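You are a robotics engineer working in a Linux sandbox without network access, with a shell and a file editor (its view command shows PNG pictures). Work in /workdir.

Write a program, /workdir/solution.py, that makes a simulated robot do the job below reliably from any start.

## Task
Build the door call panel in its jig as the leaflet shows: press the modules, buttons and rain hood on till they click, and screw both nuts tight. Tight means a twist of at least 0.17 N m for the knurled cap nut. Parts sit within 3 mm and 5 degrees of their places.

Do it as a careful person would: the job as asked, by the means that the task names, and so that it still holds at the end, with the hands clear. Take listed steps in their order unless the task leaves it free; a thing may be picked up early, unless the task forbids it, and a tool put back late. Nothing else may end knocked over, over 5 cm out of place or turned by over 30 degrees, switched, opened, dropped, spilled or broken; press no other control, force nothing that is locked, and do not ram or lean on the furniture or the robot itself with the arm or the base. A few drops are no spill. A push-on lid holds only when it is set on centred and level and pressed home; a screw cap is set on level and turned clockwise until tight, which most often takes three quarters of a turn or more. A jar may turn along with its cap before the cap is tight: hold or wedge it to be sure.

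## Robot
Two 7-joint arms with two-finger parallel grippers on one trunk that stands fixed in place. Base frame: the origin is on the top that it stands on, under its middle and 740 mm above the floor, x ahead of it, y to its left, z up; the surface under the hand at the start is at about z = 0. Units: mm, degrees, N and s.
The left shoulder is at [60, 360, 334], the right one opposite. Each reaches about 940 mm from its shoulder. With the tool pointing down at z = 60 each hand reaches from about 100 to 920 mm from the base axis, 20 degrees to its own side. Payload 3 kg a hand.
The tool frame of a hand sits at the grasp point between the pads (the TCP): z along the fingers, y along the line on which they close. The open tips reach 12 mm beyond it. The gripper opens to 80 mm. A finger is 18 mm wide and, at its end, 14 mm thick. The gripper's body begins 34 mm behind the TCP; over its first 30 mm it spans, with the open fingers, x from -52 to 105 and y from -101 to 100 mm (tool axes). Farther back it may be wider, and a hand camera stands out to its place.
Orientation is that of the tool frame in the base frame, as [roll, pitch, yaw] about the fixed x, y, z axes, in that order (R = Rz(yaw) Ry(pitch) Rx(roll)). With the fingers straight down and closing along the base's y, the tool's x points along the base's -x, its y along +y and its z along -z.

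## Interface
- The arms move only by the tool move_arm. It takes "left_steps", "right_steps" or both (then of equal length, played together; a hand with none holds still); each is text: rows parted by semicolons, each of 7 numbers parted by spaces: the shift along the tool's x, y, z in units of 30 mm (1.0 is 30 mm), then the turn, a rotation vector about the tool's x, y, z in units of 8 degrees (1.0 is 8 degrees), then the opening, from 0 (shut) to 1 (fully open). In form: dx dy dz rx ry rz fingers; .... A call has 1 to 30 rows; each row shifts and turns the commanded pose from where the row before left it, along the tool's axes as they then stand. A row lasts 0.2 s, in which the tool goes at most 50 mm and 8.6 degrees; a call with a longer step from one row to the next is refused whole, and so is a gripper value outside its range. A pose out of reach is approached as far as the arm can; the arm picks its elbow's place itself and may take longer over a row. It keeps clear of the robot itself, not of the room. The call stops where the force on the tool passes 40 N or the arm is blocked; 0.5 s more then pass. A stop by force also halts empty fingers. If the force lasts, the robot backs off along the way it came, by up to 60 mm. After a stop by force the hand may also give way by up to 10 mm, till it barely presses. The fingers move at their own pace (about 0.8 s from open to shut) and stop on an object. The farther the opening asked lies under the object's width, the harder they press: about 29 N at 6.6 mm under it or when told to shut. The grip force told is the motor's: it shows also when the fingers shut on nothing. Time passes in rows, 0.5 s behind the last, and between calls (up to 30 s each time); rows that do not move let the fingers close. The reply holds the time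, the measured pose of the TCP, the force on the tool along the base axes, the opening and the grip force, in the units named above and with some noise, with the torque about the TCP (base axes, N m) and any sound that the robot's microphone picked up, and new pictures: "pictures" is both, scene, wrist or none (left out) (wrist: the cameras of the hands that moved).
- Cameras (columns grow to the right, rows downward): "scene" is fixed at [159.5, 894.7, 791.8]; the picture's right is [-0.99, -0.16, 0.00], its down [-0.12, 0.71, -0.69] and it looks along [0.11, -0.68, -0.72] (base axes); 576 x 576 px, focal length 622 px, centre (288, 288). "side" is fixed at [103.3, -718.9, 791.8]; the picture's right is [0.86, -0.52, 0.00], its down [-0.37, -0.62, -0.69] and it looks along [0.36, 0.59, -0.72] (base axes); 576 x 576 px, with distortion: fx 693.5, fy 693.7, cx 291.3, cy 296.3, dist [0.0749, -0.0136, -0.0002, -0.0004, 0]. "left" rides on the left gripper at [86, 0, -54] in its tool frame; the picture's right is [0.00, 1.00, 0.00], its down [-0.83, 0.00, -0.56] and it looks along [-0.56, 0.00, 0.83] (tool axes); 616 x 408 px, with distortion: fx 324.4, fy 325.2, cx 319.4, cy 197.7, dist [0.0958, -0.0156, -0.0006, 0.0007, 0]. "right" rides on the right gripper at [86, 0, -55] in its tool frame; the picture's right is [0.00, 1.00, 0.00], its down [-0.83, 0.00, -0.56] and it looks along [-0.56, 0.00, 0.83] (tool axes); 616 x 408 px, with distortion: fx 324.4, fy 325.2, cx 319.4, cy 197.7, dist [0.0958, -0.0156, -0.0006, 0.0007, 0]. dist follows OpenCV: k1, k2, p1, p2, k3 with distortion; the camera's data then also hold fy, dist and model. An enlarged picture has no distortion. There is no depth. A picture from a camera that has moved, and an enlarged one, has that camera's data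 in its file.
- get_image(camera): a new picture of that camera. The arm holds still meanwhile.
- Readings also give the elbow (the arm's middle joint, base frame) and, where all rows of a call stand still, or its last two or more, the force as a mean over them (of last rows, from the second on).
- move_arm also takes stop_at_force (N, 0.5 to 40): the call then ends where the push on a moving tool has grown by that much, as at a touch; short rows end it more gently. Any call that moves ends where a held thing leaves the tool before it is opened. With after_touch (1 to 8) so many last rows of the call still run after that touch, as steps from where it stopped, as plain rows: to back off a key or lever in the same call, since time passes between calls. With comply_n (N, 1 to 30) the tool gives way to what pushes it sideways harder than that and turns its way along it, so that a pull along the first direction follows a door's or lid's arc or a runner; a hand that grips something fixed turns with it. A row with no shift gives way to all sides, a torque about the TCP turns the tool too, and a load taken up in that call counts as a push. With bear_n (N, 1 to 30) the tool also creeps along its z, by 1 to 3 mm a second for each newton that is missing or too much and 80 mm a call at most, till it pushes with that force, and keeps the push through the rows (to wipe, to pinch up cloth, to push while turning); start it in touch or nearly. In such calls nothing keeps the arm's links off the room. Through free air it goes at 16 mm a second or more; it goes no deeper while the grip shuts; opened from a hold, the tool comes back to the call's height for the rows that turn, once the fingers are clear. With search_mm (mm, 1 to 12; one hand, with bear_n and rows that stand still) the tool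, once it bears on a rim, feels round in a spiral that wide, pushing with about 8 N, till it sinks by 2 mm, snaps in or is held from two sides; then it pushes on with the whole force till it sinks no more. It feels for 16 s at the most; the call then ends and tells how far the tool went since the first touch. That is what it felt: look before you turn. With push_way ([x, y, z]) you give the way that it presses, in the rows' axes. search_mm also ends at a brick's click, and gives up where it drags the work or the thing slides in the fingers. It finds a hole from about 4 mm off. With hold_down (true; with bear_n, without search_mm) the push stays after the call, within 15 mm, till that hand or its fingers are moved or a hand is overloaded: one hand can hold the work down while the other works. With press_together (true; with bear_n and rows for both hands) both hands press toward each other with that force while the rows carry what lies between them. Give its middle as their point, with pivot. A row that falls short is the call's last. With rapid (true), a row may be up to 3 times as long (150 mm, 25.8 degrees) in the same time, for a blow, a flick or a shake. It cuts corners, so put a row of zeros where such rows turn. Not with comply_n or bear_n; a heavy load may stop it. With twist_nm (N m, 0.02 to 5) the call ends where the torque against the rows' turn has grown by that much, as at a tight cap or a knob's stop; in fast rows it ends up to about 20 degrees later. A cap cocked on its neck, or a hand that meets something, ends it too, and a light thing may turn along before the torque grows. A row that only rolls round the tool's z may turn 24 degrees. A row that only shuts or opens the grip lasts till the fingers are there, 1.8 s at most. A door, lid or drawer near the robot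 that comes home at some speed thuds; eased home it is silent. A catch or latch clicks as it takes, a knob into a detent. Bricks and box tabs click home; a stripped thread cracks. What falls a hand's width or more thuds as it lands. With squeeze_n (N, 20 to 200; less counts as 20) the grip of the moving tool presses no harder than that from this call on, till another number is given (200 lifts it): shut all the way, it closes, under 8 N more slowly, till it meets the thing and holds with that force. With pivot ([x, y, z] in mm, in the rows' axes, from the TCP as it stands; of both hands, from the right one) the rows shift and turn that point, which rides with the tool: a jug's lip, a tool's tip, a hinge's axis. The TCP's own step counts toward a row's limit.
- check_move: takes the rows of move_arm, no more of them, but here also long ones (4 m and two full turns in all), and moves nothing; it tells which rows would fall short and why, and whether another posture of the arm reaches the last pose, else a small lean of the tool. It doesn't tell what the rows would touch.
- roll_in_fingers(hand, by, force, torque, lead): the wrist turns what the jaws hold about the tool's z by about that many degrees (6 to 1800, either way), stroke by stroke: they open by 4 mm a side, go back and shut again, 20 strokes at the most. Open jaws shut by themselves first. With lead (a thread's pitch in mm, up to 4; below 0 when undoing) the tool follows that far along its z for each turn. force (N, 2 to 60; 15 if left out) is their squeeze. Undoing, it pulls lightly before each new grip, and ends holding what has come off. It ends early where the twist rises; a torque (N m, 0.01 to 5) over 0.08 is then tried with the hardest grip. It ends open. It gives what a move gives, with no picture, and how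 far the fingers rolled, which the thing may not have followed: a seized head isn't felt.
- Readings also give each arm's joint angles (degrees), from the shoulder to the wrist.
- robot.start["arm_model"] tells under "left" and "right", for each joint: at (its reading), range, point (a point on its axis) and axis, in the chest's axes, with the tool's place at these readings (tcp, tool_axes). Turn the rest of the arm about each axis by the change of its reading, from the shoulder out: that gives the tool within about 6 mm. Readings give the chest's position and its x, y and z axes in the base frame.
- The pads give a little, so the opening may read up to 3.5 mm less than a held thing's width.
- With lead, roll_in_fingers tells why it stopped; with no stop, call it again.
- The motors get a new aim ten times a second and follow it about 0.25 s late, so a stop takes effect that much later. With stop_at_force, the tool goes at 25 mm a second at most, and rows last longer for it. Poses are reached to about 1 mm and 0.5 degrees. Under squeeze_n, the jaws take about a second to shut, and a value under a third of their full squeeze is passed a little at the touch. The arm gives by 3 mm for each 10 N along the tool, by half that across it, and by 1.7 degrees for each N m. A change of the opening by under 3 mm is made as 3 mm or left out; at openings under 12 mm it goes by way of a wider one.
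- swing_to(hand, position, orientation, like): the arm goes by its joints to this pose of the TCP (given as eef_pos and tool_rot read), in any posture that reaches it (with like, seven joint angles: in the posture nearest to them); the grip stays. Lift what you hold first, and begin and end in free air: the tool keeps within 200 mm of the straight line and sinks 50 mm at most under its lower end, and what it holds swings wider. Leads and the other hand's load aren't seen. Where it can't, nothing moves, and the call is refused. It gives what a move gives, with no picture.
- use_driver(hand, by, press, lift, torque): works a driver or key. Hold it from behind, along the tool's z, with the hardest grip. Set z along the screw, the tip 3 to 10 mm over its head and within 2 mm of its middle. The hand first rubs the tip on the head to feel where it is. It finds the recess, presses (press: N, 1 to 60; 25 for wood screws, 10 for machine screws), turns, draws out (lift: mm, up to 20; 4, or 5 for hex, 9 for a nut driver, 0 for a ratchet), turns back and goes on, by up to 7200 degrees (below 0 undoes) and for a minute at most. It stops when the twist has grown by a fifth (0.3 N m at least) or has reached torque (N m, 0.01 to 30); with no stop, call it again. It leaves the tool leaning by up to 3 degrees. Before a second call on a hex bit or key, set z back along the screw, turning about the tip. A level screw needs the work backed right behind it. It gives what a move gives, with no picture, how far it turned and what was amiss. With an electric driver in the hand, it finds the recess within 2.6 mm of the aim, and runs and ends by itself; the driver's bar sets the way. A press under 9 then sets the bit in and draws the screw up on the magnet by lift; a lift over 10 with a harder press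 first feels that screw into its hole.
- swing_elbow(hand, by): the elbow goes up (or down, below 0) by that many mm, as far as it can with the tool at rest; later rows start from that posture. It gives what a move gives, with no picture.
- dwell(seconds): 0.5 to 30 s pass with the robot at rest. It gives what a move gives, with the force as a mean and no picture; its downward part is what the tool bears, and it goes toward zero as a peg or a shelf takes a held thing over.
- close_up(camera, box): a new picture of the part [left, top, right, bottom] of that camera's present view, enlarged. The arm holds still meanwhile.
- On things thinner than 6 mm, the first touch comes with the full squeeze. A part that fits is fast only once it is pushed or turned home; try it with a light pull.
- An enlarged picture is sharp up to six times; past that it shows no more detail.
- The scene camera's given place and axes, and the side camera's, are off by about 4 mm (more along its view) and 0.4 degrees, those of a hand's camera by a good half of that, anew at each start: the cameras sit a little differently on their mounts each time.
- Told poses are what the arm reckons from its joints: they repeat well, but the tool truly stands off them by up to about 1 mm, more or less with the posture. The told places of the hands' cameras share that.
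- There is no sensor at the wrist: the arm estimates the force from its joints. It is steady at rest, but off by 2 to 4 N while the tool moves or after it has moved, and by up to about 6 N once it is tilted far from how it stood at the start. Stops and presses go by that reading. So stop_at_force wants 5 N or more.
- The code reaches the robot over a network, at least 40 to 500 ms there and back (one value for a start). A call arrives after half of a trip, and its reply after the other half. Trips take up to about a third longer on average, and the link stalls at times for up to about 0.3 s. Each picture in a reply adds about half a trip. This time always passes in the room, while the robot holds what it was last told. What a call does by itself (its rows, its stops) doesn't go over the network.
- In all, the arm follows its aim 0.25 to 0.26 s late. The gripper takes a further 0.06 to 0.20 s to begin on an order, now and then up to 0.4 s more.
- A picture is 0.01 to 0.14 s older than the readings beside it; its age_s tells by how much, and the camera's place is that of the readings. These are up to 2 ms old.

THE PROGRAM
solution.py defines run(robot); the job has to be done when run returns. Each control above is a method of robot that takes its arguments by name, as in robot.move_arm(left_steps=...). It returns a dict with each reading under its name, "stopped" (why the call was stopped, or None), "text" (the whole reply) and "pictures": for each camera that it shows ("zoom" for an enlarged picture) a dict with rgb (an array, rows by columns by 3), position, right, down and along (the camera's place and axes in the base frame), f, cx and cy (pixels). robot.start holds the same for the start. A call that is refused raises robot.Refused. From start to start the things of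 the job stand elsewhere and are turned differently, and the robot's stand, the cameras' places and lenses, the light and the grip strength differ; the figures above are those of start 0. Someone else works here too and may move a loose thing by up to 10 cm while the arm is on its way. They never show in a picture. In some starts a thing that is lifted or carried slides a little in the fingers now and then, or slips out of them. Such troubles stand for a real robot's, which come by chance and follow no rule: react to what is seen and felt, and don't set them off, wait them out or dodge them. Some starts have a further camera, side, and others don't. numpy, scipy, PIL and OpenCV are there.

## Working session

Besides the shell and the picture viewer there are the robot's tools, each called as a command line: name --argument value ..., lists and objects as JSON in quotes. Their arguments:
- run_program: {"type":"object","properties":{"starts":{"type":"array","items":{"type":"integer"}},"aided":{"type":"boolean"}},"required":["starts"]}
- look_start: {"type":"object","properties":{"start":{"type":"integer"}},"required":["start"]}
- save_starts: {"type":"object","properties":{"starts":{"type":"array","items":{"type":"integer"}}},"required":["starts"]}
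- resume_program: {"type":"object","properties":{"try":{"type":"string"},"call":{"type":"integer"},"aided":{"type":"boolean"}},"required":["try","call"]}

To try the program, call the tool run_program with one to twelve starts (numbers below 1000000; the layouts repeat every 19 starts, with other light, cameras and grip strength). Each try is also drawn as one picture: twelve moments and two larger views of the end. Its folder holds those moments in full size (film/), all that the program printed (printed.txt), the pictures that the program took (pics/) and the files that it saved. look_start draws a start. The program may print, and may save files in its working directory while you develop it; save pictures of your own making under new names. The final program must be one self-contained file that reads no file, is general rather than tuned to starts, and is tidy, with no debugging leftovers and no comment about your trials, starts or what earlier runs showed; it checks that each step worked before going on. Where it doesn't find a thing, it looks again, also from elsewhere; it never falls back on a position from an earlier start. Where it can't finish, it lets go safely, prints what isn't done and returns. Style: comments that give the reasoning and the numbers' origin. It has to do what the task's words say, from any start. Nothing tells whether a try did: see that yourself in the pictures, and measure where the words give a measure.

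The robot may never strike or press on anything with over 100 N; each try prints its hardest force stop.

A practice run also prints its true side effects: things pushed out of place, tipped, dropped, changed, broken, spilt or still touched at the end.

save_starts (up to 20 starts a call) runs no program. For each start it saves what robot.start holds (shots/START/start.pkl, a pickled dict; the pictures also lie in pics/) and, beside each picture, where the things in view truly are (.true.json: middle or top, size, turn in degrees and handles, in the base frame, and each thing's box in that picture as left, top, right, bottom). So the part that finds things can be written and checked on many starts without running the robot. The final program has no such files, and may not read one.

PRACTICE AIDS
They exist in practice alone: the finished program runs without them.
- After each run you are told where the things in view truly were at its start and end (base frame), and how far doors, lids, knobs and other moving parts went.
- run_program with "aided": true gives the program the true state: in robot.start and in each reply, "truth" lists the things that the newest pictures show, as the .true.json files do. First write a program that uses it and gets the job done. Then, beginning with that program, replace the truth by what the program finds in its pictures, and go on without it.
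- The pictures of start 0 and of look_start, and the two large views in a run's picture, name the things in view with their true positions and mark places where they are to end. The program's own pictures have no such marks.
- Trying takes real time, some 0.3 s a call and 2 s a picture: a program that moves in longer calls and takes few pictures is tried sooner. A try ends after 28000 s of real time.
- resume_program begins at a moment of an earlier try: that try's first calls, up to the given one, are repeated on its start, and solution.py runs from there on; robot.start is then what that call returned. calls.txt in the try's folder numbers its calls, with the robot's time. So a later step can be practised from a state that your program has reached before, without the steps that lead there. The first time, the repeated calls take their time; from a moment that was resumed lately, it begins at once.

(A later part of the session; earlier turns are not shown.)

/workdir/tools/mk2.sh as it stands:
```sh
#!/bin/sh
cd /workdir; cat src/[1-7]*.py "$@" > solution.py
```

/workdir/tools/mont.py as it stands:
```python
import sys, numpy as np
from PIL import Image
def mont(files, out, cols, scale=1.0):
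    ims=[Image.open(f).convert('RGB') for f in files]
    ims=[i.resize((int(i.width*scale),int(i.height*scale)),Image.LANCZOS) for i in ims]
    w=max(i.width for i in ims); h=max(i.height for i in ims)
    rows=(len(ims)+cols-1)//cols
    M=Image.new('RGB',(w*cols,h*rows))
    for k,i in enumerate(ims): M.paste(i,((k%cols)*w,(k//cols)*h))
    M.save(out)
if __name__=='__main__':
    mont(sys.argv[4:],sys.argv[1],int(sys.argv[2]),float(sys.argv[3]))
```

run_program --starts '[4209,4211,4212]' --aided true

```text
start 4209: the program ran to its end; ended at 212 s after 162 calls; force stops 0; side effects: none; picture: runs/062_start4209/film.png
truly, at the start (base frame, mm): panel backplate middle [347.0, 82.0, 21.0], turned -91.0 degrees; long bus board middle [381.0, 500.0, 9.0], turned 167.0 degrees; panel fascia middle [439.0, 215.0, 10.0], turned -92.0 degrees; camera module middle [180.0, -19.0, 13.0], turned -163.0 degrees; speaker module middle [295.0, -219.0, 13.0], turned 133.0 degrees; red flat button middle [377.0, -146.0, 9.0], turned -147.0 degrees; yellow flat button middle [453.0, 0.0, 9.0], turned 53.0 degrees; green flat button middle [135.0, 114.0, 9.0], turned -15.0 degrees; blue flat button middle [195.0, 87.0, 9.0], turned -68.0 degrees; reader module middle [175.0, -158.0, 13.0], turned -56.0 degrees; knurled cap nut middle [301.0, -126.0, 7.0], turned 133.0 degrees; knurled cap nut middle [198.0, -92.0, 7.0], turned 163.0 degrees; rain hood middle [494.0, -193.0, 17.0], turned 51.0 degrees; leaflet middle [656.0, 160.0, 133.0], turned -84.0 degrees; sealed screw tub middle [696.0, -300.0, 32.0], turned -86.0 degrees; wire reel middle [686.0, -410.0, 24.0], turned -83.0 degrees
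truly, at the end (base frame, mm): panel backplate middle [347.0, 82.0, 21.0], turned -91.0 degrees; long bus board middle [381.0, 500.0, 9.0], turned 167.0 degrees; panel fascia middle [470.0, 220.0, 10.0], turned -90.0 degrees; camera module middle [180.0, -19.0, 13.0], turned -163.0 degrees; speaker module middle [295.0, -219.0, 13.0], turned 133.0 degrees; red flat button middle [377.0, -146.0, 9.0], turned -147.0 degrees; yellow flat button middle [453.0, 0.0, 9.0], turned 53.0 degrees; green flat button middle [135.0, 114.0, 9.0], turned -15.0 degrees; blue flat button middle [195.0, 87.0, 9.0], turned -68.0 degrees; reader module middle [175.0, -158.0, 13.0], turned -56.0 degrees; knurled cap nut middle [301.0, -126.0, 7.0], turned 133.0 degrees; knurled cap nut middle [198.0, -92.0, 7.0], turned 163.0 degrees; rain hood middle [494.0, -193.0, 17.0], turned 51.0 degrees
Not done: backplate, board, camera, speaker, red, yellow, green, blue, reader, fascia, nut, nut, hood.

start 4211: the program ran to its end; ended at 208 s after 153 calls; force stops 0; side effects: none; picture: runs/062_start4211/film.png
truly, at the start (base frame, mm): panel backplate middle [344.0, 217.0, 21.0], turned -85.0 degrees; long bus board middle [434.0, 500.0, 9.0], turned 159.0 degrees; panel fascia middle [484.0, 178.0, 10.0], turned -79.0 degrees; camera module middle [134.0, 57.0, 13.0], turned -91.0 degrees; speaker module middle [261.0, 2.0, 13.0], turned 32.0 degrees; red flat button middle [336.0, -157.0, 9.0], turned -85.0 degrees; yellow flat button middle [455.0, -99.0, 9.0], turned 154.0 degrees; green flat button middle [56.0, 112.0, 9.0], turned -89.0 degrees; blue flat button middle [373.0, -74.0, 9.0], turned 64.0 degrees; reader module middle [367.0, -11.0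, 13.0], turned 72.0 degrees; knurled cap nut middle [197.0, -137.0, 7.0], turned 161.0 degrees; knurled cap nut middle [467.0, -4.0, 7.0], turned -24.0 degrees; rain hood middle [591.0, -170.0, 17.0], turned 177.0 degrees; leaflet middle [665.0, 200.0, 133.0], turned -91.0 degrees; sealed screw tub middle [696.0, -300.0, 32.0], turned -86.0 degrees; wire reel middle [686.0, -410.0, 24.0], turned -83.0 degrees
truly, at the end (base frame, mm): panel backplate middle [344.0, 217.0, 21.0], turned -85.0 degrees; long bus board middle [434.0, 500.0, 9.0], turned 159.0 degrees; panel fascia middle [470.0, 180.0, 10.0], turned -90.0 degrees; camera module middle [134.0, 57.0, 13.0], turned -91.0 degrees; speaker module middle [261.0, 2.0, 13.0], turned 32.0 degrees; red flat button middle [336.0, -157.0, 9.0], turned -85.0 degrees; yellow flat button middle [455.0, -99.0, 9.0], turned 154.0 degrees; green flat button middle [56.0, 112.0, 9.0], turned -89.0 degrees; blue flat button middle [373.0, -74.0, 9.0], turned 64.0 degrees; reader module middle [367.0, -11.0, 13.0], turned 72.0 degrees; knurled cap nut middle [197.0, -137.0, 7.0], turned 161.0 degrees; knurled cap nut middle [467.0, -4.0, 7.0], turned -24.0 degrees; rain hood middle [591.0, -170.0, 17.0], turned 177.0 degrees
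Not done: backplate, board, camera, speaker, red, yellow, green, blue, reader, fascia, nut, nut, hood.

start 4212: the program ran to its end; ended at 271 s after 170 calls; force stops 0; side effects: none; picture: runs/062_start4212/film.png
truly, at the start (base frame, mm): panel backplate middle [309.0, 254.0, 21.0], turned -90.0 degrees; long bus board middle [252.0, 504.0, 9.0], turned -172.0 degrees; panel fascia middle [393.0, 213.0, 10.0], turned -87.0 degrees; camera module middle [271.0, -162.0, 13.0], turned -72.0 degrees; speaker module middle [286.0, -98.0, 13.0], turned -179.0 degrees; red flat button middle [322.0, -229.0, 9.0], turned -152.0 degrees; yellow flat button middle [489.0, -200.0, 9.0], turned 63.0 degrees; green flat button middle [242.0, -36.0, 9.0], turned 94.0 degrees; blue flat button middle [307.0, 14.0, 9.0], turned -26.0 degrees; reader module middle [439.0, -278.0, 13.0], turned 25.0 degrees; knurled cap nut middle [218.0, -174.0, 7.0], turned -149.0 degrees; knurled cap nut middle [524.0, -66.0, 7.0], turned -148.0 degrees; rain hood middle [369.0, -143.0, 17.0], turned -88.0 degrees; leaflet middle [605.0, 205.0, 133.0], turned -91.0 degrees; sealed screw tub middle [646.0, -300.0, 32.0], turned -86.0 degrees; wire reel middle [636.0, -410.0, 24.0], turned -83.0 degrees
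truly, at the end (base frame, mm): panel backplate middle [309.0, 254.0, 21.0], turned -90.0 degrees; long bus board middle [252.0, 504.0, 9.0], turned -172.0 degrees; panel fascia middle [411.0, 60.0, 10.0], turned 90.0 degrees; camera module middle [271.0, -162.0, 13.0], turned -72.0 degrees; speaker module middle [286.0, -98.0, 13.0], turned -179.0 degrees; red flat button middle [322.0, -229.0, 9.0], turned -152.0 degrees; yellow flat button middle [489.0, -200.0, 9.0], turned 63.0 degrees; green flat button middle [242.0, -36.0, 9.0], turned 94.0 degrees; blue flat button middle [307.0, 14.0, 9.0], turned -26.0 degrees; reader module middle [439.0, -278.0, 13.0], turned 25.0 degrees; knurled cap nut middle [218.0, -174.0, 7.0], turned -149.0 degrees; knurled cap nut middle [524.0, -66.0, 7.0], turned -148.0 degrees; rain hood middle [369.0, -143.0, 17.0], turned -88.0 degrees
Not done: backplate, board, camera, speaker, red, yellow, green, blue, reader, fascia, nut, nut, hood.
```

```bash
cd /workdir; cp solution_055_clean.py solution.py; for d in runs/062*; do echo == $d; grep "HARNESS\|TROUBLE\|PLAN\|leant\|inspect\|grip\|lower\|STOP\|fit reach\|fit view_load" $d/log.txt | cut -c1-150; done
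```

```text
== runs/062_start4209
  89  117.4 PLAN fascia cpu 15 left cost 6.3 w 23 lean 0/0 G -30.0 -0.0 25.5 180.0 0.0 -90.0 -> 470.0 220.0 0.0 0.0 0.0 -90.0
  96  126.2   fit reach fascia sup 0.84 by [-2.05 -1.79 -0.03 -0.03 -0.06 -0.03] 438.2 214.4 0.2 0.1 0.1 -92.4
 100  132.3     grip l z 26.0 F [0.1, -0.1, 1.9] M [-0.04, 0.1, -0.07] o 23.0 32.7 
 105  135.7   fit view_load fascia sup 0.73 by [0.08 0.11 0.61 0.00 -0.25 -0.02] 
 108  142.9   lower 0.29
 110  145.7 PLAN fascia cpu 16 left cost 6.3 w 23 lean 0/0 G -30.0 -0.0 25.5 180.0 0.0 -90.0 -> 470.0 220.0 0.0 0.0 0.0 -90.0
 115  149.8   fit reach fascia sup 0.84 by [-0.24 0.32 0.29 0.03 -0.06 -0.14] 469.8 220.3 0.3 0.1 0.0 -90.1
 119  155.9     grip l z 26.0 F [-0.4, 0.5, 1.9] M [-0.48, -0.03, 0.1] o 23.0 33.3 
 124  159.1   fit view_load fascia sup 0.78 by [-0.15 0.12 0.64 -0.37 0.07 0.04] 
 127  165.8   lower 0.15
 129  168.2 PLAN fascia cpu 18 left cost 6.3 w 23 lean 0/0 G -30.0 -0.0 25.5 180.0 0.0 -90.0 -> 470.0 220.0 0.0 0.0 0.0 -90.0
 134  172.2   fit reach fascia sup 0.84 by [0.09 0.08 0.16 -0.02 -0.07 -0.24] 470.1 220.1 0.2 0.1 -0.0 -90.2
 138  178.3     grip l z 25.6 F [-0.2, -0.2, 0.9] M [0.41, 0.09, 0.05] o 23.0 33.0 
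 143  181.7   fit view_load fascia sup 0.76 by [-0.11 -0.06 -0.17 0.31 -0.07 0.29] 
 146  188.5   lower 0.11
 148  191.3 HARNESS believed 470.0 220.0 0.0 0.0 0.0 -90.0
== runs/062_start4211
  72   90.7 PLAN fascia cpu 13 left cost 6.2 w 23 lean 0/0 G -30.0 -0.0 25.5 180.0 0.0 -90.0 -> 470.0 180.0 0.0 0.0 0.0 -90.0
  87  117.7   fit reach fascia sup 0.85 by [1.67 -0.03 0.40 0.01 -0.04 0.04] 483.9 177.0 0.7 0.1 -0.0 -79.3
  91  125.0     grip l z 26.1 F [-0.9, -0.9, 0.0] M [-0.42, -0.04, -0.07] o 23.0 33.4 
  96  128.6   fit view_load fascia sup 0.81 by [-0.00 0.14 0.57 -0.08 -0.13 0.37] 
  99  135.6   lower 0.57
 101  138.5 PLAN fascia cpu 15 left cost 6.2 w 23 lean 0/0 G -30.0 -0.0 25.5 180.0 0.0 -90.0 -> 470.0 180.0 0.0 0.0 0.0 -90.0
 106  143.0   fit reach fascia sup 0.86 by [-0.37 -0.13 0.69 -0.02 -0.05 -0.06] 469.6 179.9 0.7 0.0 -0.0 -90.1
 110  149.5     grip l z 26.3 F [-0.9, 1.6, -0.1] M [-0.61, 0.1, -0.03] o 23.0 33.3 
 115  152.9   fit view_load fascia sup 0.82 by [-0.77 0.21 0.04 -0.08 -0.50 0.02] 
 118  159.8   lower 0.69
 120  162.2 PLAN fascia cpu 17 left cost 6.2 w 23 lean 0/0 G -30.0 -0.0 25.5 180.0 0.0 -90.0 -> 470.0 180.0 0.0 0.0 0.0 -90.0
 125  166.6   fit reach fascia sup 0.85 by [-0.62 0.74 0.59 0.01 -0.06 -0.20] 469.4 180.7 0.6 0.1 0.0 -90.2
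 129  173.0     grip l z 25.8 F [-1.0, 0.4, -0.3] M [-0.6, 0.06, -0.05] o 23.0 33.1 
 134  176.4   fit view_load fascia sup 0.81 by [-0.24 -0.05 -0.52 0.20 -0.48 0.34] 
 137  183.3   lower 0.62
 139  186.2 HARNESS believed 470.0 180.0 0.0 0.0 0.0 -90.0
== runs/062_start4212
  74  107.5 PLAN fascia cpu 15 right cost 6.2 w 23 lean 0/0 G -30.0 -0.0 23.5 180.0 0.0 90.0 -> 410.0 60.0 0.0 0.0 0.0 90.0
  82  122.8   fit reach fascia sup 0.82 by [1.41 -0.06 0.85 0.00 0.07 0.02] 393.8 213.0 0.5 -0.1 0.0 -86.5
  86  130.0     grip r z 24.6 F [-0.5, 0.9, 3.6] M [-0.01, 0.06, -0.09] o 22.8 43.6 
  94  141.4   fit view_load fascia sup 0.74 by [-0.55 0.03 0.22 0.01 -0.29 0.08] 
  97  149.2   lower 0.48
  99  152.5 PLAN fascia cpu 16 left cost 6.2 w 23 lean 0/0 G -30.0 -0.0 25.5 180.0 0.0 -90.0 -> 410.0 60.0 0.0 0.0 0.0 90.0
 118  189.3   fit reach fascia sup 0.78 by [-0.42 0.76 0.87 -0.06 0.06 0.08] 409.6 60.8 0.9 0.1 0.1 90.1
 122  196.8     grip l z 26.3 F [-1.5, 0.4, 0.0] M [-0.22, -0.18, -0.06] o 22.8 44.5 
 128  202.1   fit view_load fascia sup 0.67 by [0.17 -0.08 -0.02 0.08 -0.09 -0.21] 
 131  209.9   lower 0.68
 133  213.1 PLAN fascia cpu 18 left cost 6.2 w 23 lean 0/0 G -30.0 -0.0 25.5 180.0 0.0 -90.0 -> 410.0 60.0 0.0 0.0 0.0 90.0
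 139  219.3   fit reach fascia sup 0.78 by [0.68 -0.23 1.04 -0.07 0.08 -0.01] 410.7 59.8 1.0 0.1 0.1 90.0
 143  226.7     grip l z 26.5 F [0.9, 0.0, 1.8] M [-0.13, -0.02, -0.08] o 22.8 43.7 
 149  232.0   fit view_load fascia sup 0.69 by [-0.09 -0.04 0.07 0.03 -0.06 -0.09] 
 152  239.8   lower 0.72
 154  243.1 HARNESS believed 410.0 60.0 0.0 0.0 0.0 90.0
```

```bash
cd /workdir; tools/mk2.sh; cp solution.py solution_063_clean.py; rm -rf src_063; cp -r src src_063; python3 -m pyflakes solution.py 2>&1 | head; awk 'length>100' solution.py | wc -l; wc -l solution.py; grep -n -i "open(\|truth\|pickle\|debug\|trial\|start [0-9]\|layout" solution.py; sed -n 1,32p solution.py; diff solution_055_clean.py solution.py | grep '^>' | grep '#\|"""'
```

```text
python3.13: No module named pyflakes
0
2313 solution.py
"""Build the door call panel in its jig.

Only the hands' cameras are used: they come close enough to place a part to half a millimetre.
Each thing is known as a few coloured solids. It is found by its paints, and then measured by
pulling its edges onto those of an enlarged picture: on the table, in the fingers and on its seat.

One arm works while the other stands back. A planner picks the arm and the grasp; where no single
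grasp will do, as for the buttons that lie on their sides, the part is laid down on the way.
A push fit counts as done when its click is heard, a nut when its torque stops the hand, and any
other part when it is seen on its seat. Whatever goes otherwise raises Trouble: the part is then
put down or sought anew, and a fresh plan is made that avoids what failed.
"""

import collections
import contextlib
import functools
import itertools
import math
import re

import cv2
import numpy as np
from scipy import ndimage
from scipy.spatial import ConvexHull, cKDTree
from scipy.spatial.distance import cdist
from scipy.spatial.transform import Rotation


# ---------------------------------------------------------------------------------------------
# Poses: 4 x 4 matrices, in mm and degrees
# ---------------------------------------------------------------------------------------------

>         self.can_stand = False      # whether it stays on its end although it is long
>     """An open tray. Its underside's lines are set in by 0.25 mm, so as to show from below only."""
>     # Beside the leaflet the hand has room only to take it through the windows, by its widest bar.
>         """From 420 mm up a cable duct runs along the wall, and stands out from it by 40 mm."""
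>         # A held thing reads up to 3.5 mm narrower than it is, so only the reply misses a thin one.
>     """The fingers should point about straight down, with the thing at a pose.
>     """
>                         # It may have fallen, and from above it looks much the same either way up.
>         # In poor light a true pose may show less, so each new search lowers the bar. Of a part that
>         # stands on its end, most edges run toward the camera and cannot be found.
```

run_program --starts '[4116,4117,4118,4119,4120,4121,4122,4123,4124,4125,4126,4127]'

```text
start 4116: the program ran to its end; ended at 2053 s after 1159 calls; force stops 0; side effects: none; picture: runs/063_start4116/film.png
truly, at the start (base frame, mm): panel backplate middle [344.0, 217.0, 21.0], turned -85.0 degrees; long bus board middle [434.0, 500.0, 9.0], turned 159.0 degrees; panel fascia middle [484.0, 178.0, 10.0], turned -79.0 degrees; camera module middle [134.0, 57.0, 13.0], turned -91.0 degrees; speaker module middle [261.0, 2.0, 13.0], turned 32.0 degrees; red flat button middle [336.0, -157.0, 9.0], turned -85.0 degrees; yellow flat button middle [455.0, -99.0, 9.0], turned 154.0 degrees; green flat button middle [56.0, 112.0, 9.0], turned -89.0 degrees; blue flat button middle [373.0, -74.0, 9.0], turned 64.0 degrees; reader module middle [367.0, -11.0, 13.0], turned 72.0 degrees; knurled cap nut middle [197.0, -137.0, 7.0], turned 161.0 degrees; knurled cap nut middle [467.0, -4.0, 7.0], turned -24.0 degrees; rain hood middle [591.0, -170.0, 17.0], turned 177.0 degrees; sealed screw tub middle [696.0, -300.0, 32.0], turned -86.0 degrees; leaflet middle [665.0, 200.0, 133.0], turned -91.0 degrees; wire reel middle [686.0, -410.0, 24.0], turned -83.0 degrees
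truly, at the end (base frame, mm): panel backplate middle [256.0, 200.0, 31.0], turned -90.0 degrees; long bus board middle [256.0, 200.0, 29.0], turned -90.0 degrees; panel fascia middle [256.0, 200.0, 36.0], turned -90.0 degrees; camera module middle [256.0, 298.0, 35.0], turned 90.0 degrees; speaker module middle [256.0, 260.0, 35.0], turned -90.0 degrees; red flat button middle [256.0, 208.0, 35.0], turned 90.0 degrees; yellow flat button middle [256.0, 186.0, 35.0], turned 90.0 degrees; green flat button middle [256.0, 164.0, 35.0], turned 90.0 degrees; blue flat button middle [255.0, 142.0, 35.0], turned 90.0 degrees; reader module middle [255.0, 107.0, 35.0], turned 90.0 degrees; knurled cap nut middle [257.0, 329.0, 52.0], turned 110.0 degrees; knurled cap nut middle [255.0, 71.0, 52.0], turned -176.0 degrees; rain hood middle [256.0, 318.0, 54.0], turned -90.0 degrees
Trying again: the camera does not go onto its seat.
Trying again: the hood is not home yet.
The panel is built.

start 4117: the program ran to its end; ended at 1982 s after 1139 calls; force stops 0; side effects: none; picture: runs/063_start4117/film.png
truly, at the start (base frame, mm): panel backplate middle [309.0, 254.0, 21.0], turned -90.0 degrees; long bus board middle [252.0, 504.0, 9.0], turned -172.0 degrees; panel fascia middle [393.0, 213.0, 10.0], turned -87.0 degrees; camera module middle [271.0, -162.0, 13.0], turned -72.0 degrees; speaker module middle [286.0, -98.0, 13.0], turned -179.0 degrees; red flat button middle [322.0, -229.0, 9.0], turned -152.0 degrees; yellow flat button middle [489.0, -200.0, 9.0], turned 63.0 degrees; green flat button middle [242.0, -36.0, 9.0], turned 94.0 degrees; blue flat button middle [307.0, 14.0, 9.0], turned -26.0 degrees; reader module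 middle [439.0, -278.0, 13.0], turned 25.0 degrees; knurled cap nut middle [218.0, -174.0, 7.0], turned -149.0 degrees; knurled cap nut middle [524.0, -66.0, 7.0], turned -148.0 degrees; rain hood middle [369.0, -143.0, 17.0], turned -88.0 degrees; leaflet middle [605.0, 205.0, 133.0], turned -91.0 degrees; sealed screw tub middle [646.0, -300.0, 32.0], turned -86.0 degrees; wire reel middle [636.0, -410.0, 24.0], turned -83.0 degrees
truly, at the end (base frame, mm): panel backplate middle [206.0, 200.0, 31.0], turned -90.0 degrees; long bus board middle [205.0, 200.0, 29.0], turned -90.0 degrees; panel fascia middle [205.0, 199.0, 36.0], turned -90.0 degrees; camera module middle [205.0, 298.0, 35.0], turned -90.0 degrees; speaker module middle [205.0, 260.0, 35.0], turned 90.0 degrees; red flat button middle [205.0, 208.0, 35.0], turned -90.0 degrees; yellow flat button middle [205.0, 186.0, 35.0], turned 91.0 degrees; green flat button middle [205.0, 164.0, 35.0], turned -91.0 degrees; blue flat button middle [205.0, 142.0, 35.0], turned -90.0 degrees; reader module middle [205.0, 107.0, 35.0], turned 90.0 degrees; knurled cap nut middle [205.0, 71.0, 52.0], turned -42.0 degrees; knurled cap nut middle [206.0, 329.0, 52.0], turned -53.0 degrees; rain hood middle [206.0, 317.0, 54.0], turned -90.0 degrees
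Trying again: the hood is not home yet.
The panel is built.

start 4118: the program ran to its end; ended at 1904 s after 1168 calls; force stops 0; side effects: none; picture: runs/063_start4118/film.png
truly, at the start (base frame, mm): panel backplate middle [354.0, 267.0, 21.0], turned -91.0 degrees; long bus board middle [389.0, 636.0, 9.0], turned 93.0 degrees; panel fascia middle [451.0, 274.0, 10.0], turned -94.0 degrees; camera module middle [470.0, 49.0, 13.0], turned -66.0 degrees; speaker module middle [519.0, -55.0, 13.0], turned 95.0 degrees; red flat button middle [427.0, 1.0, 9.0], turned 91.0 degrees; yellow flat button middle [330.0, -11.0, 9.0], turned -102.0 degrees; green flat button middle [209.0, -7.0, 9.0], turned 171.0 degrees; blue flat button middle [212.0, -156.0, 9.0], turned 104.0 degrees; reader module middle [337.0, -179.0, 13.0], turned 28.0 degrees; knurled cap nut middle [523.0, -143.0, 7.0], turned -18.0 degrees; knurled cap nut middle [349.0, -99.0, 7.0], turned -106.0 degrees; rain hood middle [177.0, -229.0, 17.0], turned 66.0 degrees; leaflet middle [658.0, 133.0, 133.0], turned -88.0 degrees; sealed screw tub middle [696.0, -250.0, 32.0], turned -86.0 degrees; wire reel middle [686.0, -360.0, 24.0], turned -83.0 degrees
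truly, at the end (base frame, mm): panel backplate middle [256.0, 250.0, 31.0], turned -90.0 degrees; long bus board middle [256.0, 250.0, 29.0], turned -90.0 degrees; panel fascia middle [256.0, 250.0, 36.0], turned -90.0 degrees; camera module middle [255.0, 348.0, 35.0], turned 90.0 degrees; speaker module middle [256.0, 310.0, 35.0], turned -90.0 degrees; red flat button middle [256.0, 258.0, 35.0], turned 90.0 degrees; yellow flat button middle [256.0, 236.0, 35.0], turned -90.0 degrees; green flat button middle [256.0, 214.0, 35.0], turned -90.0 degrees; blue flat button middle [256.0, 192.0, 35.0], turned 91.0 degrees; reader module middle [256.0, 157.0, 35.0], turned -90.0 degrees; knurled cap nut middle [256.0, 379.0, 52.0], turned 18.0 degrees; knurled cap nut middle [257.0, 121.0, 52.0], turned 153.0 degrees; rain hood middle [256.0, 368.0, 54.0], turned -89.0 degrees
Trying again: the camera is not home yet.
Trying again: the speaker slipped out of the fingers.
Trying again: the yellow slipped out of the fingers.
Trying again: the hood is not home yet.
The panel is built.

start 4119: the program ran to its end; ended at 2369 s after 1252 calls; force stops 0; side effects: none; picture: runs/063_start4119/film.png
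truly, at the start (base frame, mm): panel backplate middle [298.0, 273.0, 21.0], turned -83.0 degrees; long bus board middle [317.0, 520.0, 9.0], turned 156.0 degrees; panel fascia middle [422.0, 209.0, 10.0], turned -92.0 degrees; camera module middle [544.0, -79.0, 13.0], turned -178.0 degrees; speaker module middle [338.0, -226.0, 13.0], turned 142.0 degrees; red flat button middle [159.0, -58.0, 9.0], turned -134.0 degrees; yellow flat button middle [121.0, -7.0, 9.0], turned -92.0 degrees; green flat button middle [151.0, -213.0, 9.0], turned -87.0 degrees; blue flat button middle [424.0, -117.0, 9.0], turned 4.0 degrees; reader module middle [230.0, -127.0, 13.0], turned 55.0 degrees; knurled cap nut middle [373.0, -119.0, 7.0], turned 77.0 degrees; knurled cap nut middle [387.0, -40.0, 7.0], turned 130.0 degrees; rain hood middle [291.0, 31.0, 17.0], turned 34.0 degrees; leaflet middle [612.0, 274.0, 133.0], turned -93.0 degrees; sealed screw tub middle [646.0, -300.0, 32.0], turned -86.0 degrees; wire reel middle [636.0, -410.0, 24.0], turned -83.0 degrees
truly, at the end (base frame, mm): panel backplate middle [205.0, 201.0, 31.0], turned -90.0 degrees; long bus board middle [205.0, 200.0, 29.0], turned -90.0 degrees; panel fascia middle [206.0, 200.0, 36.0], turned -90.0 degrees; camera module middle [205.0, 298.0, 35.0], turned -90.0 degrees; speaker module middle [205.0, 260.0, 35.0], turned 90.0 degrees; red flat button middle [205.0, 208.0, 35.0], turned -90.0 degrees; yellow flat button middle [205.0, 186.0, 35.0], turned -91.0 degrees; green flat button middle [205.0, 164.0, 35.0], turned -90.0 degrees; blue flat button middle [205.0, 142.0, 35.0], turned -90.0 degrees; reader module middle [205.0, 107.0, 35.0], turned 90.0 degrees; knurled cap nut middle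 [205.0, 72.0, 52.0], turned -71.0 degrees; knurled cap nut middle [206.0, 330.0, 52.0], turned 118.0 degrees; rain hood middle [206.0, 318.0, 54.0], turned -89.0 degrees
Trying again: the hood is not home yet.
The panel is built.

start 4120: the program ran to its end; ended at 2324 s after 1451 calls; force stops 1, the hardest at 41 N; side effects: none; picture: runs/063_start4120/film.png
truly, at the start (base frame, mm): panel backplate middle [361.0, 207.0, 21.0], turned -95.0 degrees; long bus board middle [346.0, 639.0, 9.0], turned 23.0 degrees; panel fascia middle [441.0, 260.0, 10.0], turned -89.0 degrees; camera module middle [257.0, 7.0, 13.0], turned 180.0 degrees; speaker module middle [197.0, -206.0, 13.0], turned -96.0 degrees; red flat button middle [496.0, 256.0, 9.0], turned 7.0 degrees; yellow flat button middle [299.0, -148.0, 9.0], turned -168.0 degrees; green flat button middle [498.0, 136.0, 9.0], turned 106.0 degrees; blue flat button middle [106.0, 17.0, 9.0], turned -38.0 degrees; reader module middle [107.0, -139.0, 13.0], turned 99.0 degrees; knurled cap nut middle [495.0, -97.0, 7.0], turned -178.0 degrees; knurled cap nut middle [388.0, -137.0, 7.0], turned 128.0 degrees; rain hood middle [427.0, 5.0, 17.0], turned -45.0 degrees; leaflet middle [635.0, 253.0, 133.0], turned -91.0 degrees; sealed screw tub middle [696.0, -250.0, 32.0], turned -86.0 degrees; wire reel middle [686.0, -360.0, 24.0], turned -83.0 degrees
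truly, at the end (base frame, mm): panel backplate middle [256.0, 249.0, 31.0], turned -90.0 degrees; long bus board middle [256.0, 249.0, 29.0], turned -90.0 degrees; panel fascia middle [256.0, 249.0, 36.0], turned -90.0 degrees; camera module middle [256.0, 347.0, 35.0], turned -89.0 degrees; speaker module middle [256.0, 309.0, 35.0], turned -90.0 degrees; red flat button middle [256.0, 257.0, 35.0], turned 90.0 degrees; yellow flat button middle [256.0, 235.0, 35.0], turned 90.0 degrees; green flat button middle [256.0, 213.0, 35.0], turned -90.0 degrees; blue flat button middle [256.0, 191.0, 35.0], turned -90.0 degrees; reader module middle [256.0, 156.0, 35.0], turned 90.0 degrees; knurled cap nut middle [257.0, 378.0, 52.0], turned 12.0 degrees; knurled cap nut middle [523.0, 226.0, 11.0], turned 6.0 degrees; rain hood middle [427.0, 5.0, 17.0], turned -45.0 degrees
Trying again: the camera does not go onto its seat.
Trying again: the camera is not home yet.
Trying again: the camera is not home yet.
Trying again: the yellow slipped out of the fingers.
Trying again: the fascia slipped out of the fingers.
Trying again: the nut slipped out of the fingers.
Trying again: the nut slipped out of the fingers.
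Trying again: no way is found to move the nut.
Trying again: no way is found to move the nut.
Trying again: no way is found to move the nut.
Trying again: no way is found to move the nut.
Trying again: no way is found to move the nut.
Trying again: no way is found to move the nut.
Trying again: no way is found to move the nut.
Trying again: no way is found to move the nut.
Trying again: no way is found to move the nut.
Trying again: no way is found to move the nut.
Trying again: no way is found to move the nut.
Trying again: no way is found to move the nut.
Trying again: no way is found to move the nut.
Trying again: no way is found to move the nut.
Giving up: the nut could not be fitted.
Not done: nut, hood.

start 4121: the program ran to its end; ended at 2234 s after 1170 calls; force stops 2, the hardest at 67 N; side effects: none; picture: runs/063_start4121/film.png
truly, at the start (base frame, mm): panel backplate middle [326.0, 310.0, 21.0], turned -90.0 degrees; long bus board middle [196.0, 511.0, 9.0], turned -169.0 degrees; panel fascia middle [431.0, 350.0, 10.0], turned -77.0 degrees; camera module middle [264.0, 47.0, 13.0], turned 149.0 degrees; speaker module middle [329.0, -198.0, 13.0], turned 44.0 degrees; red flat button middle [455.0, -147.0, 9.0], turned 12.0 degrees; yellow flat button middle [176.0, 83.0, 9.0], turned -4.0 degrees; green flat button middle [343.0, -75.0, 9.0], turned 0.0 degrees; blue flat button middle [173.0, -21.0, 9.0], turned 126.0 degrees; reader module middle [399.0, 73.0, 13.0], turned -115.0 degrees; knurled cap nut middle [193.0, 206.0, 7.0], turned 49.0 degrees; knurled cap nut middle [97.0, -11.0, 7.0], turned -42.0 degrees; rain hood middle [411.0, -49.0, 17.0], turned -100.0 degrees; leaflet middle [636.0, 133.0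, 133.0], turned -87.0 degrees; sealed screw tub middle [696.0, -250.0, 32.0], turned -86.0 degrees; wire reel middle [686.0, -360.0, 24.0], turned -83.0 degrees
truly, at the end (base frame, mm): panel backplate middle [257.0, 251.0, 31.0], turned -90.0 degrees; long bus board middle [257.0, 251.0, 29.0], turned -90.0 degrees; panel fascia middle [256.0, 250.0, 36.0], turned -90.0 degrees; camera module middle [257.0, 349.0, 35.0], turned -90.0 degrees; speaker module middle [257.0, 311.0, 35.0], turned -90.0 degrees; red flat button middle [257.0, 259.0, 35.0], turned -90.0 degrees; yellow flat button middle [257.0, 237.0, 35.0], turned -90.0 degrees; green flat button middle [257.0, 215.0, 35.0], turned -90.0 degrees; blue flat button middle [257.0, 193.0, 35.0], turned -90.0 degrees; reader module middle [257.0, 158.0, 35.0], turned -90.0 degrees; knurled cap nut middle [257.0, 380.0, 52.0], turned 6.0 degrees; knurled cap nut middle [257.0, 122.0, 52.0], turned 31.0 degrees; rain hood middle [256.0, 368.0, 54.0], turned -89.0 degrees
Trying again: the camera is not home yet.
Trying again: the camera is not home yet.
Trying again: the hood is not home yet.
Trying again: the hood is not home yet.
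The panel is built.

start 4122: the program ran to its end; ended at 2048 s after 1012 calls; force stops 1, the hardest at 42 N; side effects: none; picture: runs/063_start4122/film.png
truly, at the start (base frame, mm): panel backplate middle [345.0, 41.0, 21.0], turned -96.0 degrees; long bus board middle [322.0, 329.0, 9.0], turned -51.0 degrees; panel fascia middle [456.0, 91.0, 10.0], turned -89.0 degrees; camera module middle [460.0, -260.0, 13.0], turned 108.0 degrees; speaker module middle [363.0, -207.0, 13.0], turned 60.0 degrees; red flat button middle [487.0, -194.0, 9.0], turned -22.0 degrees; yellow flat button middle [432.0, -330.0, 9.0], turned 47.0 degrees; green flat button middle [173.0, -79.0, 9.0], turned 138.0 degrees; blue flat button middle [431.0, -190.0, 9.0], turned 97.0 degrees; reader module middle [489.0, -110.0, 13.0], turned 141.0 degrees; knurled cap nut middle [279.0, -226.0, 7.0], turned -1.0 degrees; knurled cap nut middle [359.0, -431.0, 7.0], turned 85.0 degrees; rain hood middle [70.0, -211.0, 17.0], turned 42.0 degrees; leaflet middle [666.0, 24.0, 133.0], turned -93.0 degrees; sealed screw tub middle [696.0, -450.0, 32.0], turned -86.0 degrees; wire reel middle [686.0, -560.0, 24.0], turned -83.0 degrees
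truly, at the end (base frame, mm): panel backplate middle [256.0, 49.0, 31.0], turned -90.0 degrees; long bus board middle [256.0, 49.0, 29.0], turned -90.0 degrees; panel fascia middle [257.0, 49.0, 36.0], turned -90.0 degrees; camera module middle [256.0, 147.0, 35.0], turned -90.0 degrees; speaker module middle [256.0, 109.0, 35.0], turned 90.0 degrees; red flat button middle [256.0, 57.0, 35.0], turned -90.0 degrees; yellow flat button middle [256.0, 35.0, 35.0], turned -90.0 degrees; green flat button middle [256.0, 13.0, 35.0], turned 90.0 degrees; blue flat button middle [256.0, -9.0, 35.0], turned 90.0 degrees; reader module middle [256.0, -44.0, 35.0], turned 90.0 degrees; knurled cap nut middle [256.0, -80.0, 52.0], turned 133.0 degrees; knurled cap nut middle [256.0, 178.0, 52.0], turned 154.0 degrees; rain hood middle [256.0, 167.0, 54.0], turned -90.0 degrees
Trying again: the board is not where it was.
Trying again: the camera does not go onto its seat.
Trying again: the reader slipped out of the fingers.
The panel is built.

start 4123: the program ran to its end; ended at 1630 s after 959 calls; force stops 1, the hardest at 43 N; side effects: none; picture: runs/063_start4123/film.png
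truly, at the start (base frame, mm): panel backplate middle [335.0, 101.0, 21.0], turned -94.0 degrees; long bus board middle [348.0, 469.0, 9.0], turned 87.0 degrees; panel fascia middle [432.0, 94.0, 10.0], turned -81.0 degrees; camera module middle [631.0, -230.0, 13.0], turned 68.0 degrees; speaker module middle [367.0, -191.0, 13.0], turned 137.0 degrees; red flat button middle [372.0, -246.0, 9.0], turned -1.0 degrees; yellow flat button middle [458.0, -270.0, 9.0], turned -118.0 degrees; green flat button middle [318.0, -113.0, 9.0], turned 31.0 degrees; blue flat button middle [188.0, 102.0, 9.0], turned 135.0 degrees; reader module middle [181.0, -202.0, 13.0], turned -134.0 degrees; knurled cap nut middle [455.0, -219.0, 7.0], turned 49.0 degrees; knurled cap nut middle [457.0, -159.0, 7.0], turned -128.0 degrees; rain hood middle [302.0, -286.0, 17.0], turned -149.0 degrees; leaflet middle [629.0, 195.0, 133.0], turned -96.0 degrees; sealed screw tub middle [696.0, -400.0, 32.0], turned -86.0 degrees; wire reel middle [686.0, -510.0, 24.0], turned -83.0 degrees
truly, at the end (base frame, mm): panel backplate middle [256.0, 100.0, 31.0], turned -90.0 degrees; long bus board middle [256.0, 100.0, 29.0], turned -90.0 degrees; panel fascia middle [256.0, 100.0, 36.0], turned -90.0 degrees; camera module middle [255.0, 198.0, 35.0], turned -90.0 degrees; speaker module middle [256.0, 160.0, 35.0], turned -90.0 degrees; red flat button middle [256.0, 108.0, 35.0], turned -90.0 degrees; yellow flat button middle [256.0, 86.0, 35.0], turned -90.0 degrees; green flat button middle [256.0, 64.0, 35.0], turned -89.0 degrees; blue flat button middle [256.0, 42.0, 35.0], turned -90.0 degrees; reader module middle [256.0, 7.0, 35.0], turned -90.0 degrees; knurled cap nut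 middle [255.0, 229.0, 52.0], turned 58.0 degrees; knurled cap nut middle [256.0, -29.0, 52.0], turned -64.0 degrees; rain hood middle [256.0, 218.0, 54.0], turned -90.0 degrees
Trying again: the camera does not go onto its seat.
The panel is built.

start 4124: the program ran to its end; ended at 1785 s after 1066 calls; force stops 0; side effects: none; picture: runs/063_start4124/film.png
truly, at the start (base frame, mm): panel backplate middle [339.0, 196.0, 21.0], turned -95.0 degrees; long bus board middle [247.0, 518.0, 9.0], turned -19.0 degrees; panel fascia middle [460.0, 156.0, 10.0], turned 97.0 degrees; camera module middle [120.0, -23.0, 13.0], turned 123.0 degrees; speaker module middle [339.0, -88.0, 13.0], turned 51.0 degrees; red flat button middle [372.0, -188.0, 9.0], turned -35.0 degrees; yellow flat button middle [92.0, -154.0, 9.0], turned -126.0 degrees; green flat button middle [485.0, -288.0, 9.0], turned -26.0 degrees; blue flat button middle [305.0, -252.0, 9.0], turned -57.0 degrees; reader module middle [238.0, -162.0, 13.0], turned -54.0 degrees; knurled cap nut middle [238.0, -38.0, 7.0], turned 98.0 degrees; knurled cap nut middle [280.0, -95.0, 7.0], turned 159.0 degrees; rain hood middle [455.0, -220.0, 17.0], turned 174.0 degrees; leaflet middle [642.0, 131.0, 133.0], turned -98.0 degrees; sealed screw tub middle [696.0, -350.0, 32.0], turned -86.0 degrees; wire reel middle [686.0, -460.0, 24.0], turned -83.0 degrees
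truly, at the end (base frame, mm): panel backplate middle [256.0, 150.0, 31.0], turned -90.0 degrees; long bus board middle [256.0, 151.0, 29.0], turned -90.0 degrees; panel fascia middle [256.0, 151.0, 36.0], turned -90.0 degrees; camera module middle [256.0, 249.0, 35.0], turned 90.0 degrees; speaker module middle [256.0, 211.0, 35.0], turned 90.0 degrees; red flat button middle [256.0, 159.0, 35.0], turned 90.0 degrees; yellow flat button middle [256.0, 137.0, 35.0], turned 90.0 degrees; green flat button middle [256.0, 115.0, 35.0], turned 90.0 degrees; blue flat button middle [256.0, 93.0, 35.0], turned -90.0 degrees; reader module middle [256.0, 58.0, 35.0], turned 90.0 degrees; knurled cap nut middle [256.0, 279.0, 52.0], turned 55.0 degrees; knurled cap nut middle [256.0, 21.0, 52.0], turned 113.0 degrees; rain hood middle [256.0, 269.0, 54.0], turned -90.0 degrees
Trying again: the camera does not go onto its seat.
The panel is built.

start 4125: the program ran to its end; ended at 1825 s after 1086 calls; force stops 0; side effects: none; picture: runs/063_start4125/film.png
truly, at the start (base frame, mm): panel backplate middle [330.0, 85.0, 21.0], turned -90.0 degrees; long bus board middle [461.0, 370.0, 9.0], turned -9.0 degrees; panel fascia middle [471.0, 118.0, 10.0], turned -91.0 degrees; camera module middle [324.0, -313.0, 13.0], turned -162.0 degrees; speaker module middle [529.0, -307.0, 13.0], turned 99.0 degrees; red flat button middle [345.0, -129.0, 9.0], turned -70.0 degrees; yellow flat button middle [401.0, 20.0, 9.0], turned -20.0 degrees; green flat button middle [428.0, -281.0, 9.0], turned -62.0 degrees; blue flat button middle [472.0, -382.0, 9.0], turned -151.0 degrees; reader module middle [477.0, -178.0, 13.0], turned -149.0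 degrees; knurled cap nut middle [404.0, -218.0, 7.0], turned -68.0 degrees; knurled cap nut middle [164.0, -16.0, 7.0], turned -79.0 degrees; rain hood middle [306.0, -222.0, 17.0], turned -94.0 degrees; leaflet middle [648.0, 36.0, 133.0], turned -87.0 degrees; sealed screw tub middle [696.0, -450.0, 32.0], turned -86.0 degrees; wire reel middle [686.0, -560.0, 24.0], turned -83.0 degrees
truly, at the end (base frame, mm): panel backplate middle [257.0, 49.0, 31.0], turned -90.0 degrees; long bus board middle [257.0, 49.0, 29.0], turned -90.0 degrees; panel fascia middle [257.0, 49.0, 36.0], turned -90.0 degrees; camera module middle [257.0, 147.0, 35.0], turned 90.0 degrees; speaker module middle [257.0, 109.0, 35.0], turned -90.0 degrees; red flat button middle [257.0, 57.0, 35.0], turned -90.0 degrees; yellow flat button middle [257.0, 35.0, 35.0], turned 90.0 degrees; green flat button middle [257.0, 13.0, 35.0], turned -90.0 degrees; blue flat button middle [257.0, -9.0, 35.0], turned 89.0 degrees; reader module middle [257.0, -44.0, 35.0], turned 90.0 degrees; knurled cap nut middle [257.0, -80.0, 52.0], turned -128.0 degrees; knurled cap nut middle [257.0, 178.0, 52.0], turned 171.0 degrees; rain hood middle [257.0, 167.0, 54.0], turned -90.0 degrees
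Trying again: the board slipped out of the fingers.
Trying again: the camera does not go onto its seat.
Trying again: the camera is not where it was.
Trying again: the blue slipped out of the fingers.
The panel is built.

start 4126: the program ran to its end; ended at 1870 s after 1037 calls; force stops 0; side effects: none; picture: runs/063_start4126/film.png
truly, at the start (base frame, mm): panel backplate middle [388.0, 16.0, 21.0], turned -90.0 degrees; long bus board middle [171.0, 201.0, 9.0], turned 59.0 degrees; panel fascia middle [457.0, 119.0, 10.0], turned -92.0 degrees; camera module middle [445.0, -127.0, 13.0], turned 9.0 degrees; speaker module middle [191.0, -313.0, 13.0], turned 113.0 degrees; red flat button middle [467.0, -310.0, 9.0], turned 70.0 degrees; yellow flat button middle [385.0, -396.0, 9.0], turned -102.0 degrees; green flat button middle [172.0, -235.0, 9.0], turned -17.0 degrees; blue flat button middle [365.0, -215.0, 9.0], turned -162.0 degrees; reader module middle [486.0, -393.0, 13.0], turned 55.0 degrees; knurled cap nut middle [349.0, -313.0, 7.0], turned 65.0 degrees; knurled cap nut middle [441.0, -234.0, 7.0], turned 109.0 degrees; rain hood middle [247.0, -526.0, 17.0], turned -85.0 degrees; leaflet middle [645.0, -1.0, 133.0], turned -98.0 degrees; sealed screw tub middle [696.0, -550.0, 32.0], turned -86.0 degrees; wire reel middle [686.0, -660.0, 24.0], turned -83.0 degrees
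truly, at the end (base frame, mm): panel backplate middle [256.0, -51.0, 31.0], turned -90.0 degrees; long bus board middle [256.0, -50.0, 29.0], turned -90.0 degrees; panel fascia middle [256.0, -50.0, 36.0], turned -90.0 degrees; camera module middle [256.0, 48.0, 35.0], turned 90.0 degrees; speaker module middle [256.0, 10.0, 35.0], turned -90.0 degrees; red flat button middle [256.0, -42.0, 35.0], turned -90.0 degrees; yellow flat button middle [256.0, -64.0, 35.0], turned 90.0 degrees; green flat button middle [256.0, -86.0, 35.0], turned 90.0 degrees; blue flat button middle [256.0, -108.0, 35.0], turned 90.0 degrees; reader module middle [256.0, -143.0, 35.0], turned 90.0 degrees; knurled cap nut middle [257.0, 78.0, 52.0], turned 146.0 degrees; knurled cap nut middle [256.0, -180.0, 52.0], turned -175.0 degrees; rain hood middle [256.0, 68.0, 54.0], turned -90.0 degrees
Trying again: the camera is not where it was.
Trying again: the camera does not go onto its seat.
The panel is built.

start 4127: the program ran to its end; ended at 1903 s after 1139 calls; force stops 1, the hardest at 40 N; side effects: none; picture: runs/063_start4127/film.png
truly, at the start (base frame, mm): panel backplate middle [356.0, 270.0, 21.0], turned -88.0 degrees; long bus board middle [169.0, 540.0, 9.0], turned -116.0 degrees; panel fascia middle [435.0, 274.0, 10.0], turned -88.0 degrees; camera module middle [513.0, -26.0, 13.0], turned 7.0 degrees; speaker module middle [205.0, -93.0, 13.0], turned -92.0 degrees; red flat button middle [155.0, 136.0, 9.0], turned -134.0 degrees; yellow flat button middle [440.0, -92.0, 9.0], turned 38.0 degrees; green flat button middle [517.0, 101.0, 9.0], turned 161.0 degrees; blue flat button middle [142.0, 36.0, 9.0], turned 104.0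 degrees; reader module middle [407.0, 65.0, 13.0], turned -173.0 degrees; knurled cap nut middle [38.0, -77.0, 7.0], turned 84.0 degrees; knurled cap nut middle [373.0, 7.0, 7.0], turned 46.0 degrees; rain hood middle [415.0, -176.0, 17.0], turned 96.0 degrees; sealed screw tub middle [696.0, -250.0, 32.0], turned -86.0 degrees; leaflet middle [643.0, 364.0, 133.0], turned -97.0 degrees; wire reel middle [686.0, -360.0, 24.0], turned -83.0 degrees
truly, at the end (base frame, mm): panel backplate middle [257.0, 249.0, 31.0], turned -90.0 degrees; long bus board middle [256.0, 249.0, 29.0], turned -90.0 degrees; panel fascia middle [257.0, 249.0, 36.0], turned -90.0 degrees; camera module middle [256.0, 347.0, 35.0], turned 90.0 degrees; speaker module middle [256.0, 309.0, 35.0], turned 90.0 degrees; red flat button middle [256.0, 257.0, 35.0], turned -90.0 degrees; yellow flat button middle [256.0, 235.0, 35.0], turned -90.0 degrees; green flat button middle [256.0, 213.0, 35.0], turned -90.0 degrees; blue flat button middle [256.0, 191.0, 35.0], turned -90.0 degrees; reader module middle [256.0, 156.0, 35.0], turned -90.0 degrees; knurled cap nut middle [257.0, 378.0, 52.0], turned -19.0 degrees; knurled cap nut middle [257.0, 120.0, 52.0], turned 116.0 degrees; rain hood middle [256.0, 366.0, 54.0], turned -89.0 degrees
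Trying again: the camera is not home yet.
Trying again: the camera is not home yet.
Trying again: the camera is not home yet.
Trying again: the hood is not home yet.
The panel is built.
```

```bash
cd /workdir; R=runs/063_start4120; ls $R/pics/*.png | tail -8; tail -5 $R/calls.txt | cut -c1-200; python3 tools/mont.py view/m.png 2 0.8 $(ls $R/pics/*.png | tail -4); grep -n "def nut_shape" -A22 src/20_shapes.py; grep -n "def leaflet_shape" -A22 src/20_shapes.py; sed -n 92,112p src/20_shapes.py
```

```text
runs/063_start4120/pics/922_zoom.png
runs/063_start4120/pics/926_zoom.png
runs/063_start4120/pics/955_zoom.png
runs/063_start4120/pics/958_zoom.png
runs/063_start4120/pics/961_zoom.png
runs/063_start4120/pics/964_zoom.png
runs/063_start4120/pics/972_zoom.png
runs/063_start4120/pics/987_zoom.png
1447 2319.0 s swing_to
1448 2320.7 s swing_to
1449 2322.3 s swing_to
1450 2323.2 s swing_to
1451 2324.1 s swing_to
269:def nut_shape():
270-    s = Shape()
271-    s.symmetries = [turn(z=a) for a in range(0, 360, 30)]
272-    s.solid('brass', circle(0, 0, 11.5, 0) + circle(0, 0, 11.5, 11.5) + circle(0, 0, 10, 13))
273-    for r, z in ((4.1, 0), (10.9, 0), (11.6, 0), (11.6, 11.5), (10, 13)):
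274-        s.loop(circle(0, 0, r, z, 30))
275-    s.pinch('y', -5, 5, -11.3, 11.3, 0, 12, (0, -4, 4))
276-    return s.finish(1.2)
277-
278-
279-def hood_shape():
280-    s = Shape()
281-    s.box('black', -27.5, -24.5, -27.5, 27.5, 0, 33, edges='')
282-    for z in (0, 33):
283-        s.line((-24.5, -24.5, z), (-24.5, 24.5, z))
284-        s.line((-27.5, -27.5, z), (-27.5, 27.5, z))
285-    for a in (-1, 1):
286-        profile = [(-27.5, 0), (27.5, 0), (27.5, 18), (2.5, 33), (-27.5, 33)]
287-        s.solid('black', [(x, y * a, z) for x, z in profile for y in (24.5, 27.5)])
288-        s.loop([(x, 27.5 * a, z) for x, z in profile])
289-        s.line(*[(max(x, -24.5), 24.5 * a, z) for x, z in profile])
290-        s.box('black', -24.5, 25.5, 20.5 * a, 24.5 * a, 9, 12, edges='')
291-        for z in (9, 12):
301:def leaflet_shape():
302-    """A sheet that leans back at 60 degrees on its base plate; it faces -y."""
303-    s = Shape()
304-    ends = [[(x, 56.5, 265), (x, -96.5, 1), (x, 96.5, 1)] for x in (-210, 210)]
305-    s.solid('paper', ends[0] + ends[1])
306-    s.line(*ends[0])
307-    s.line(*ends[1])
308-    s.line(ends[0][1], ends[1][1])
309-    return s.finish(6.0)
310-
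311-
312-@functools.lru_cache(maxsize=16)
313-def fingers_shape(gap):
314-    """The two fingers in the tool frame, with the straight edges of their black pads."""
315-    s = Shape()
316-    for side in (-1, 1):
317-        def at(x, y, z):
318-            return x, side * (gap / 2 + y), z
319-        s.solid('black', [at(x, y, z) for x in (-7.6, 9) for y in (0, 14.3) for z in (-6, 9.5)])
320-        s.solid('white', [at(x, y, z) for x in (-10, 10) for y, z in (
321-            (8.5, -6.1), (16, -6.1), (16, -34), (27, -34))])
322-        s.line(at(9, 9.45, 8), at(9, 9.45, -4.5))
323-        s.line(at(9, 14.3, 8), at(9, 14.3, -4.5))
            rows = rows[(outside @ planes[:, :3].T + planes[:, 3]).max(1) > 0]
        self.skin, self.normals, self.paints = rows[:, :3], rows[:, 3:6], rows[:, 6].astype(int)
        self.bulk = np.vstack([self.skin, self.corners, self.points])
        return self

    def rests(self):
        """The ways to lie on the table, upright first, each with the middle over the origin."""
        rests = []
        for R in (np.eye(4), turn(y=90), turn(y=-90), turn(x=90), turn(x=-90), turn(x=180)):
            if not any(np.allclose((R @ S)[2], T[2] * [1, 1, 1, 0])
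                       for S in self.symmetries for T in rests):
                x, y, _ = apply(R, self.middle)
                rests.append(shift(-x, -y, -apply(R, self.corners)[:, 2].min()) @ R)
        return [T for T in rests if T[2, 3] < 100 or self.can_stand]

    def stands(self, pose):
        return self.can_stand and abs(pose[2, 0]) > 0.9

    def hides(self, eye, points):
        """Which points a solid covers, seen from the eye (both in the shape's own frame)."""
```

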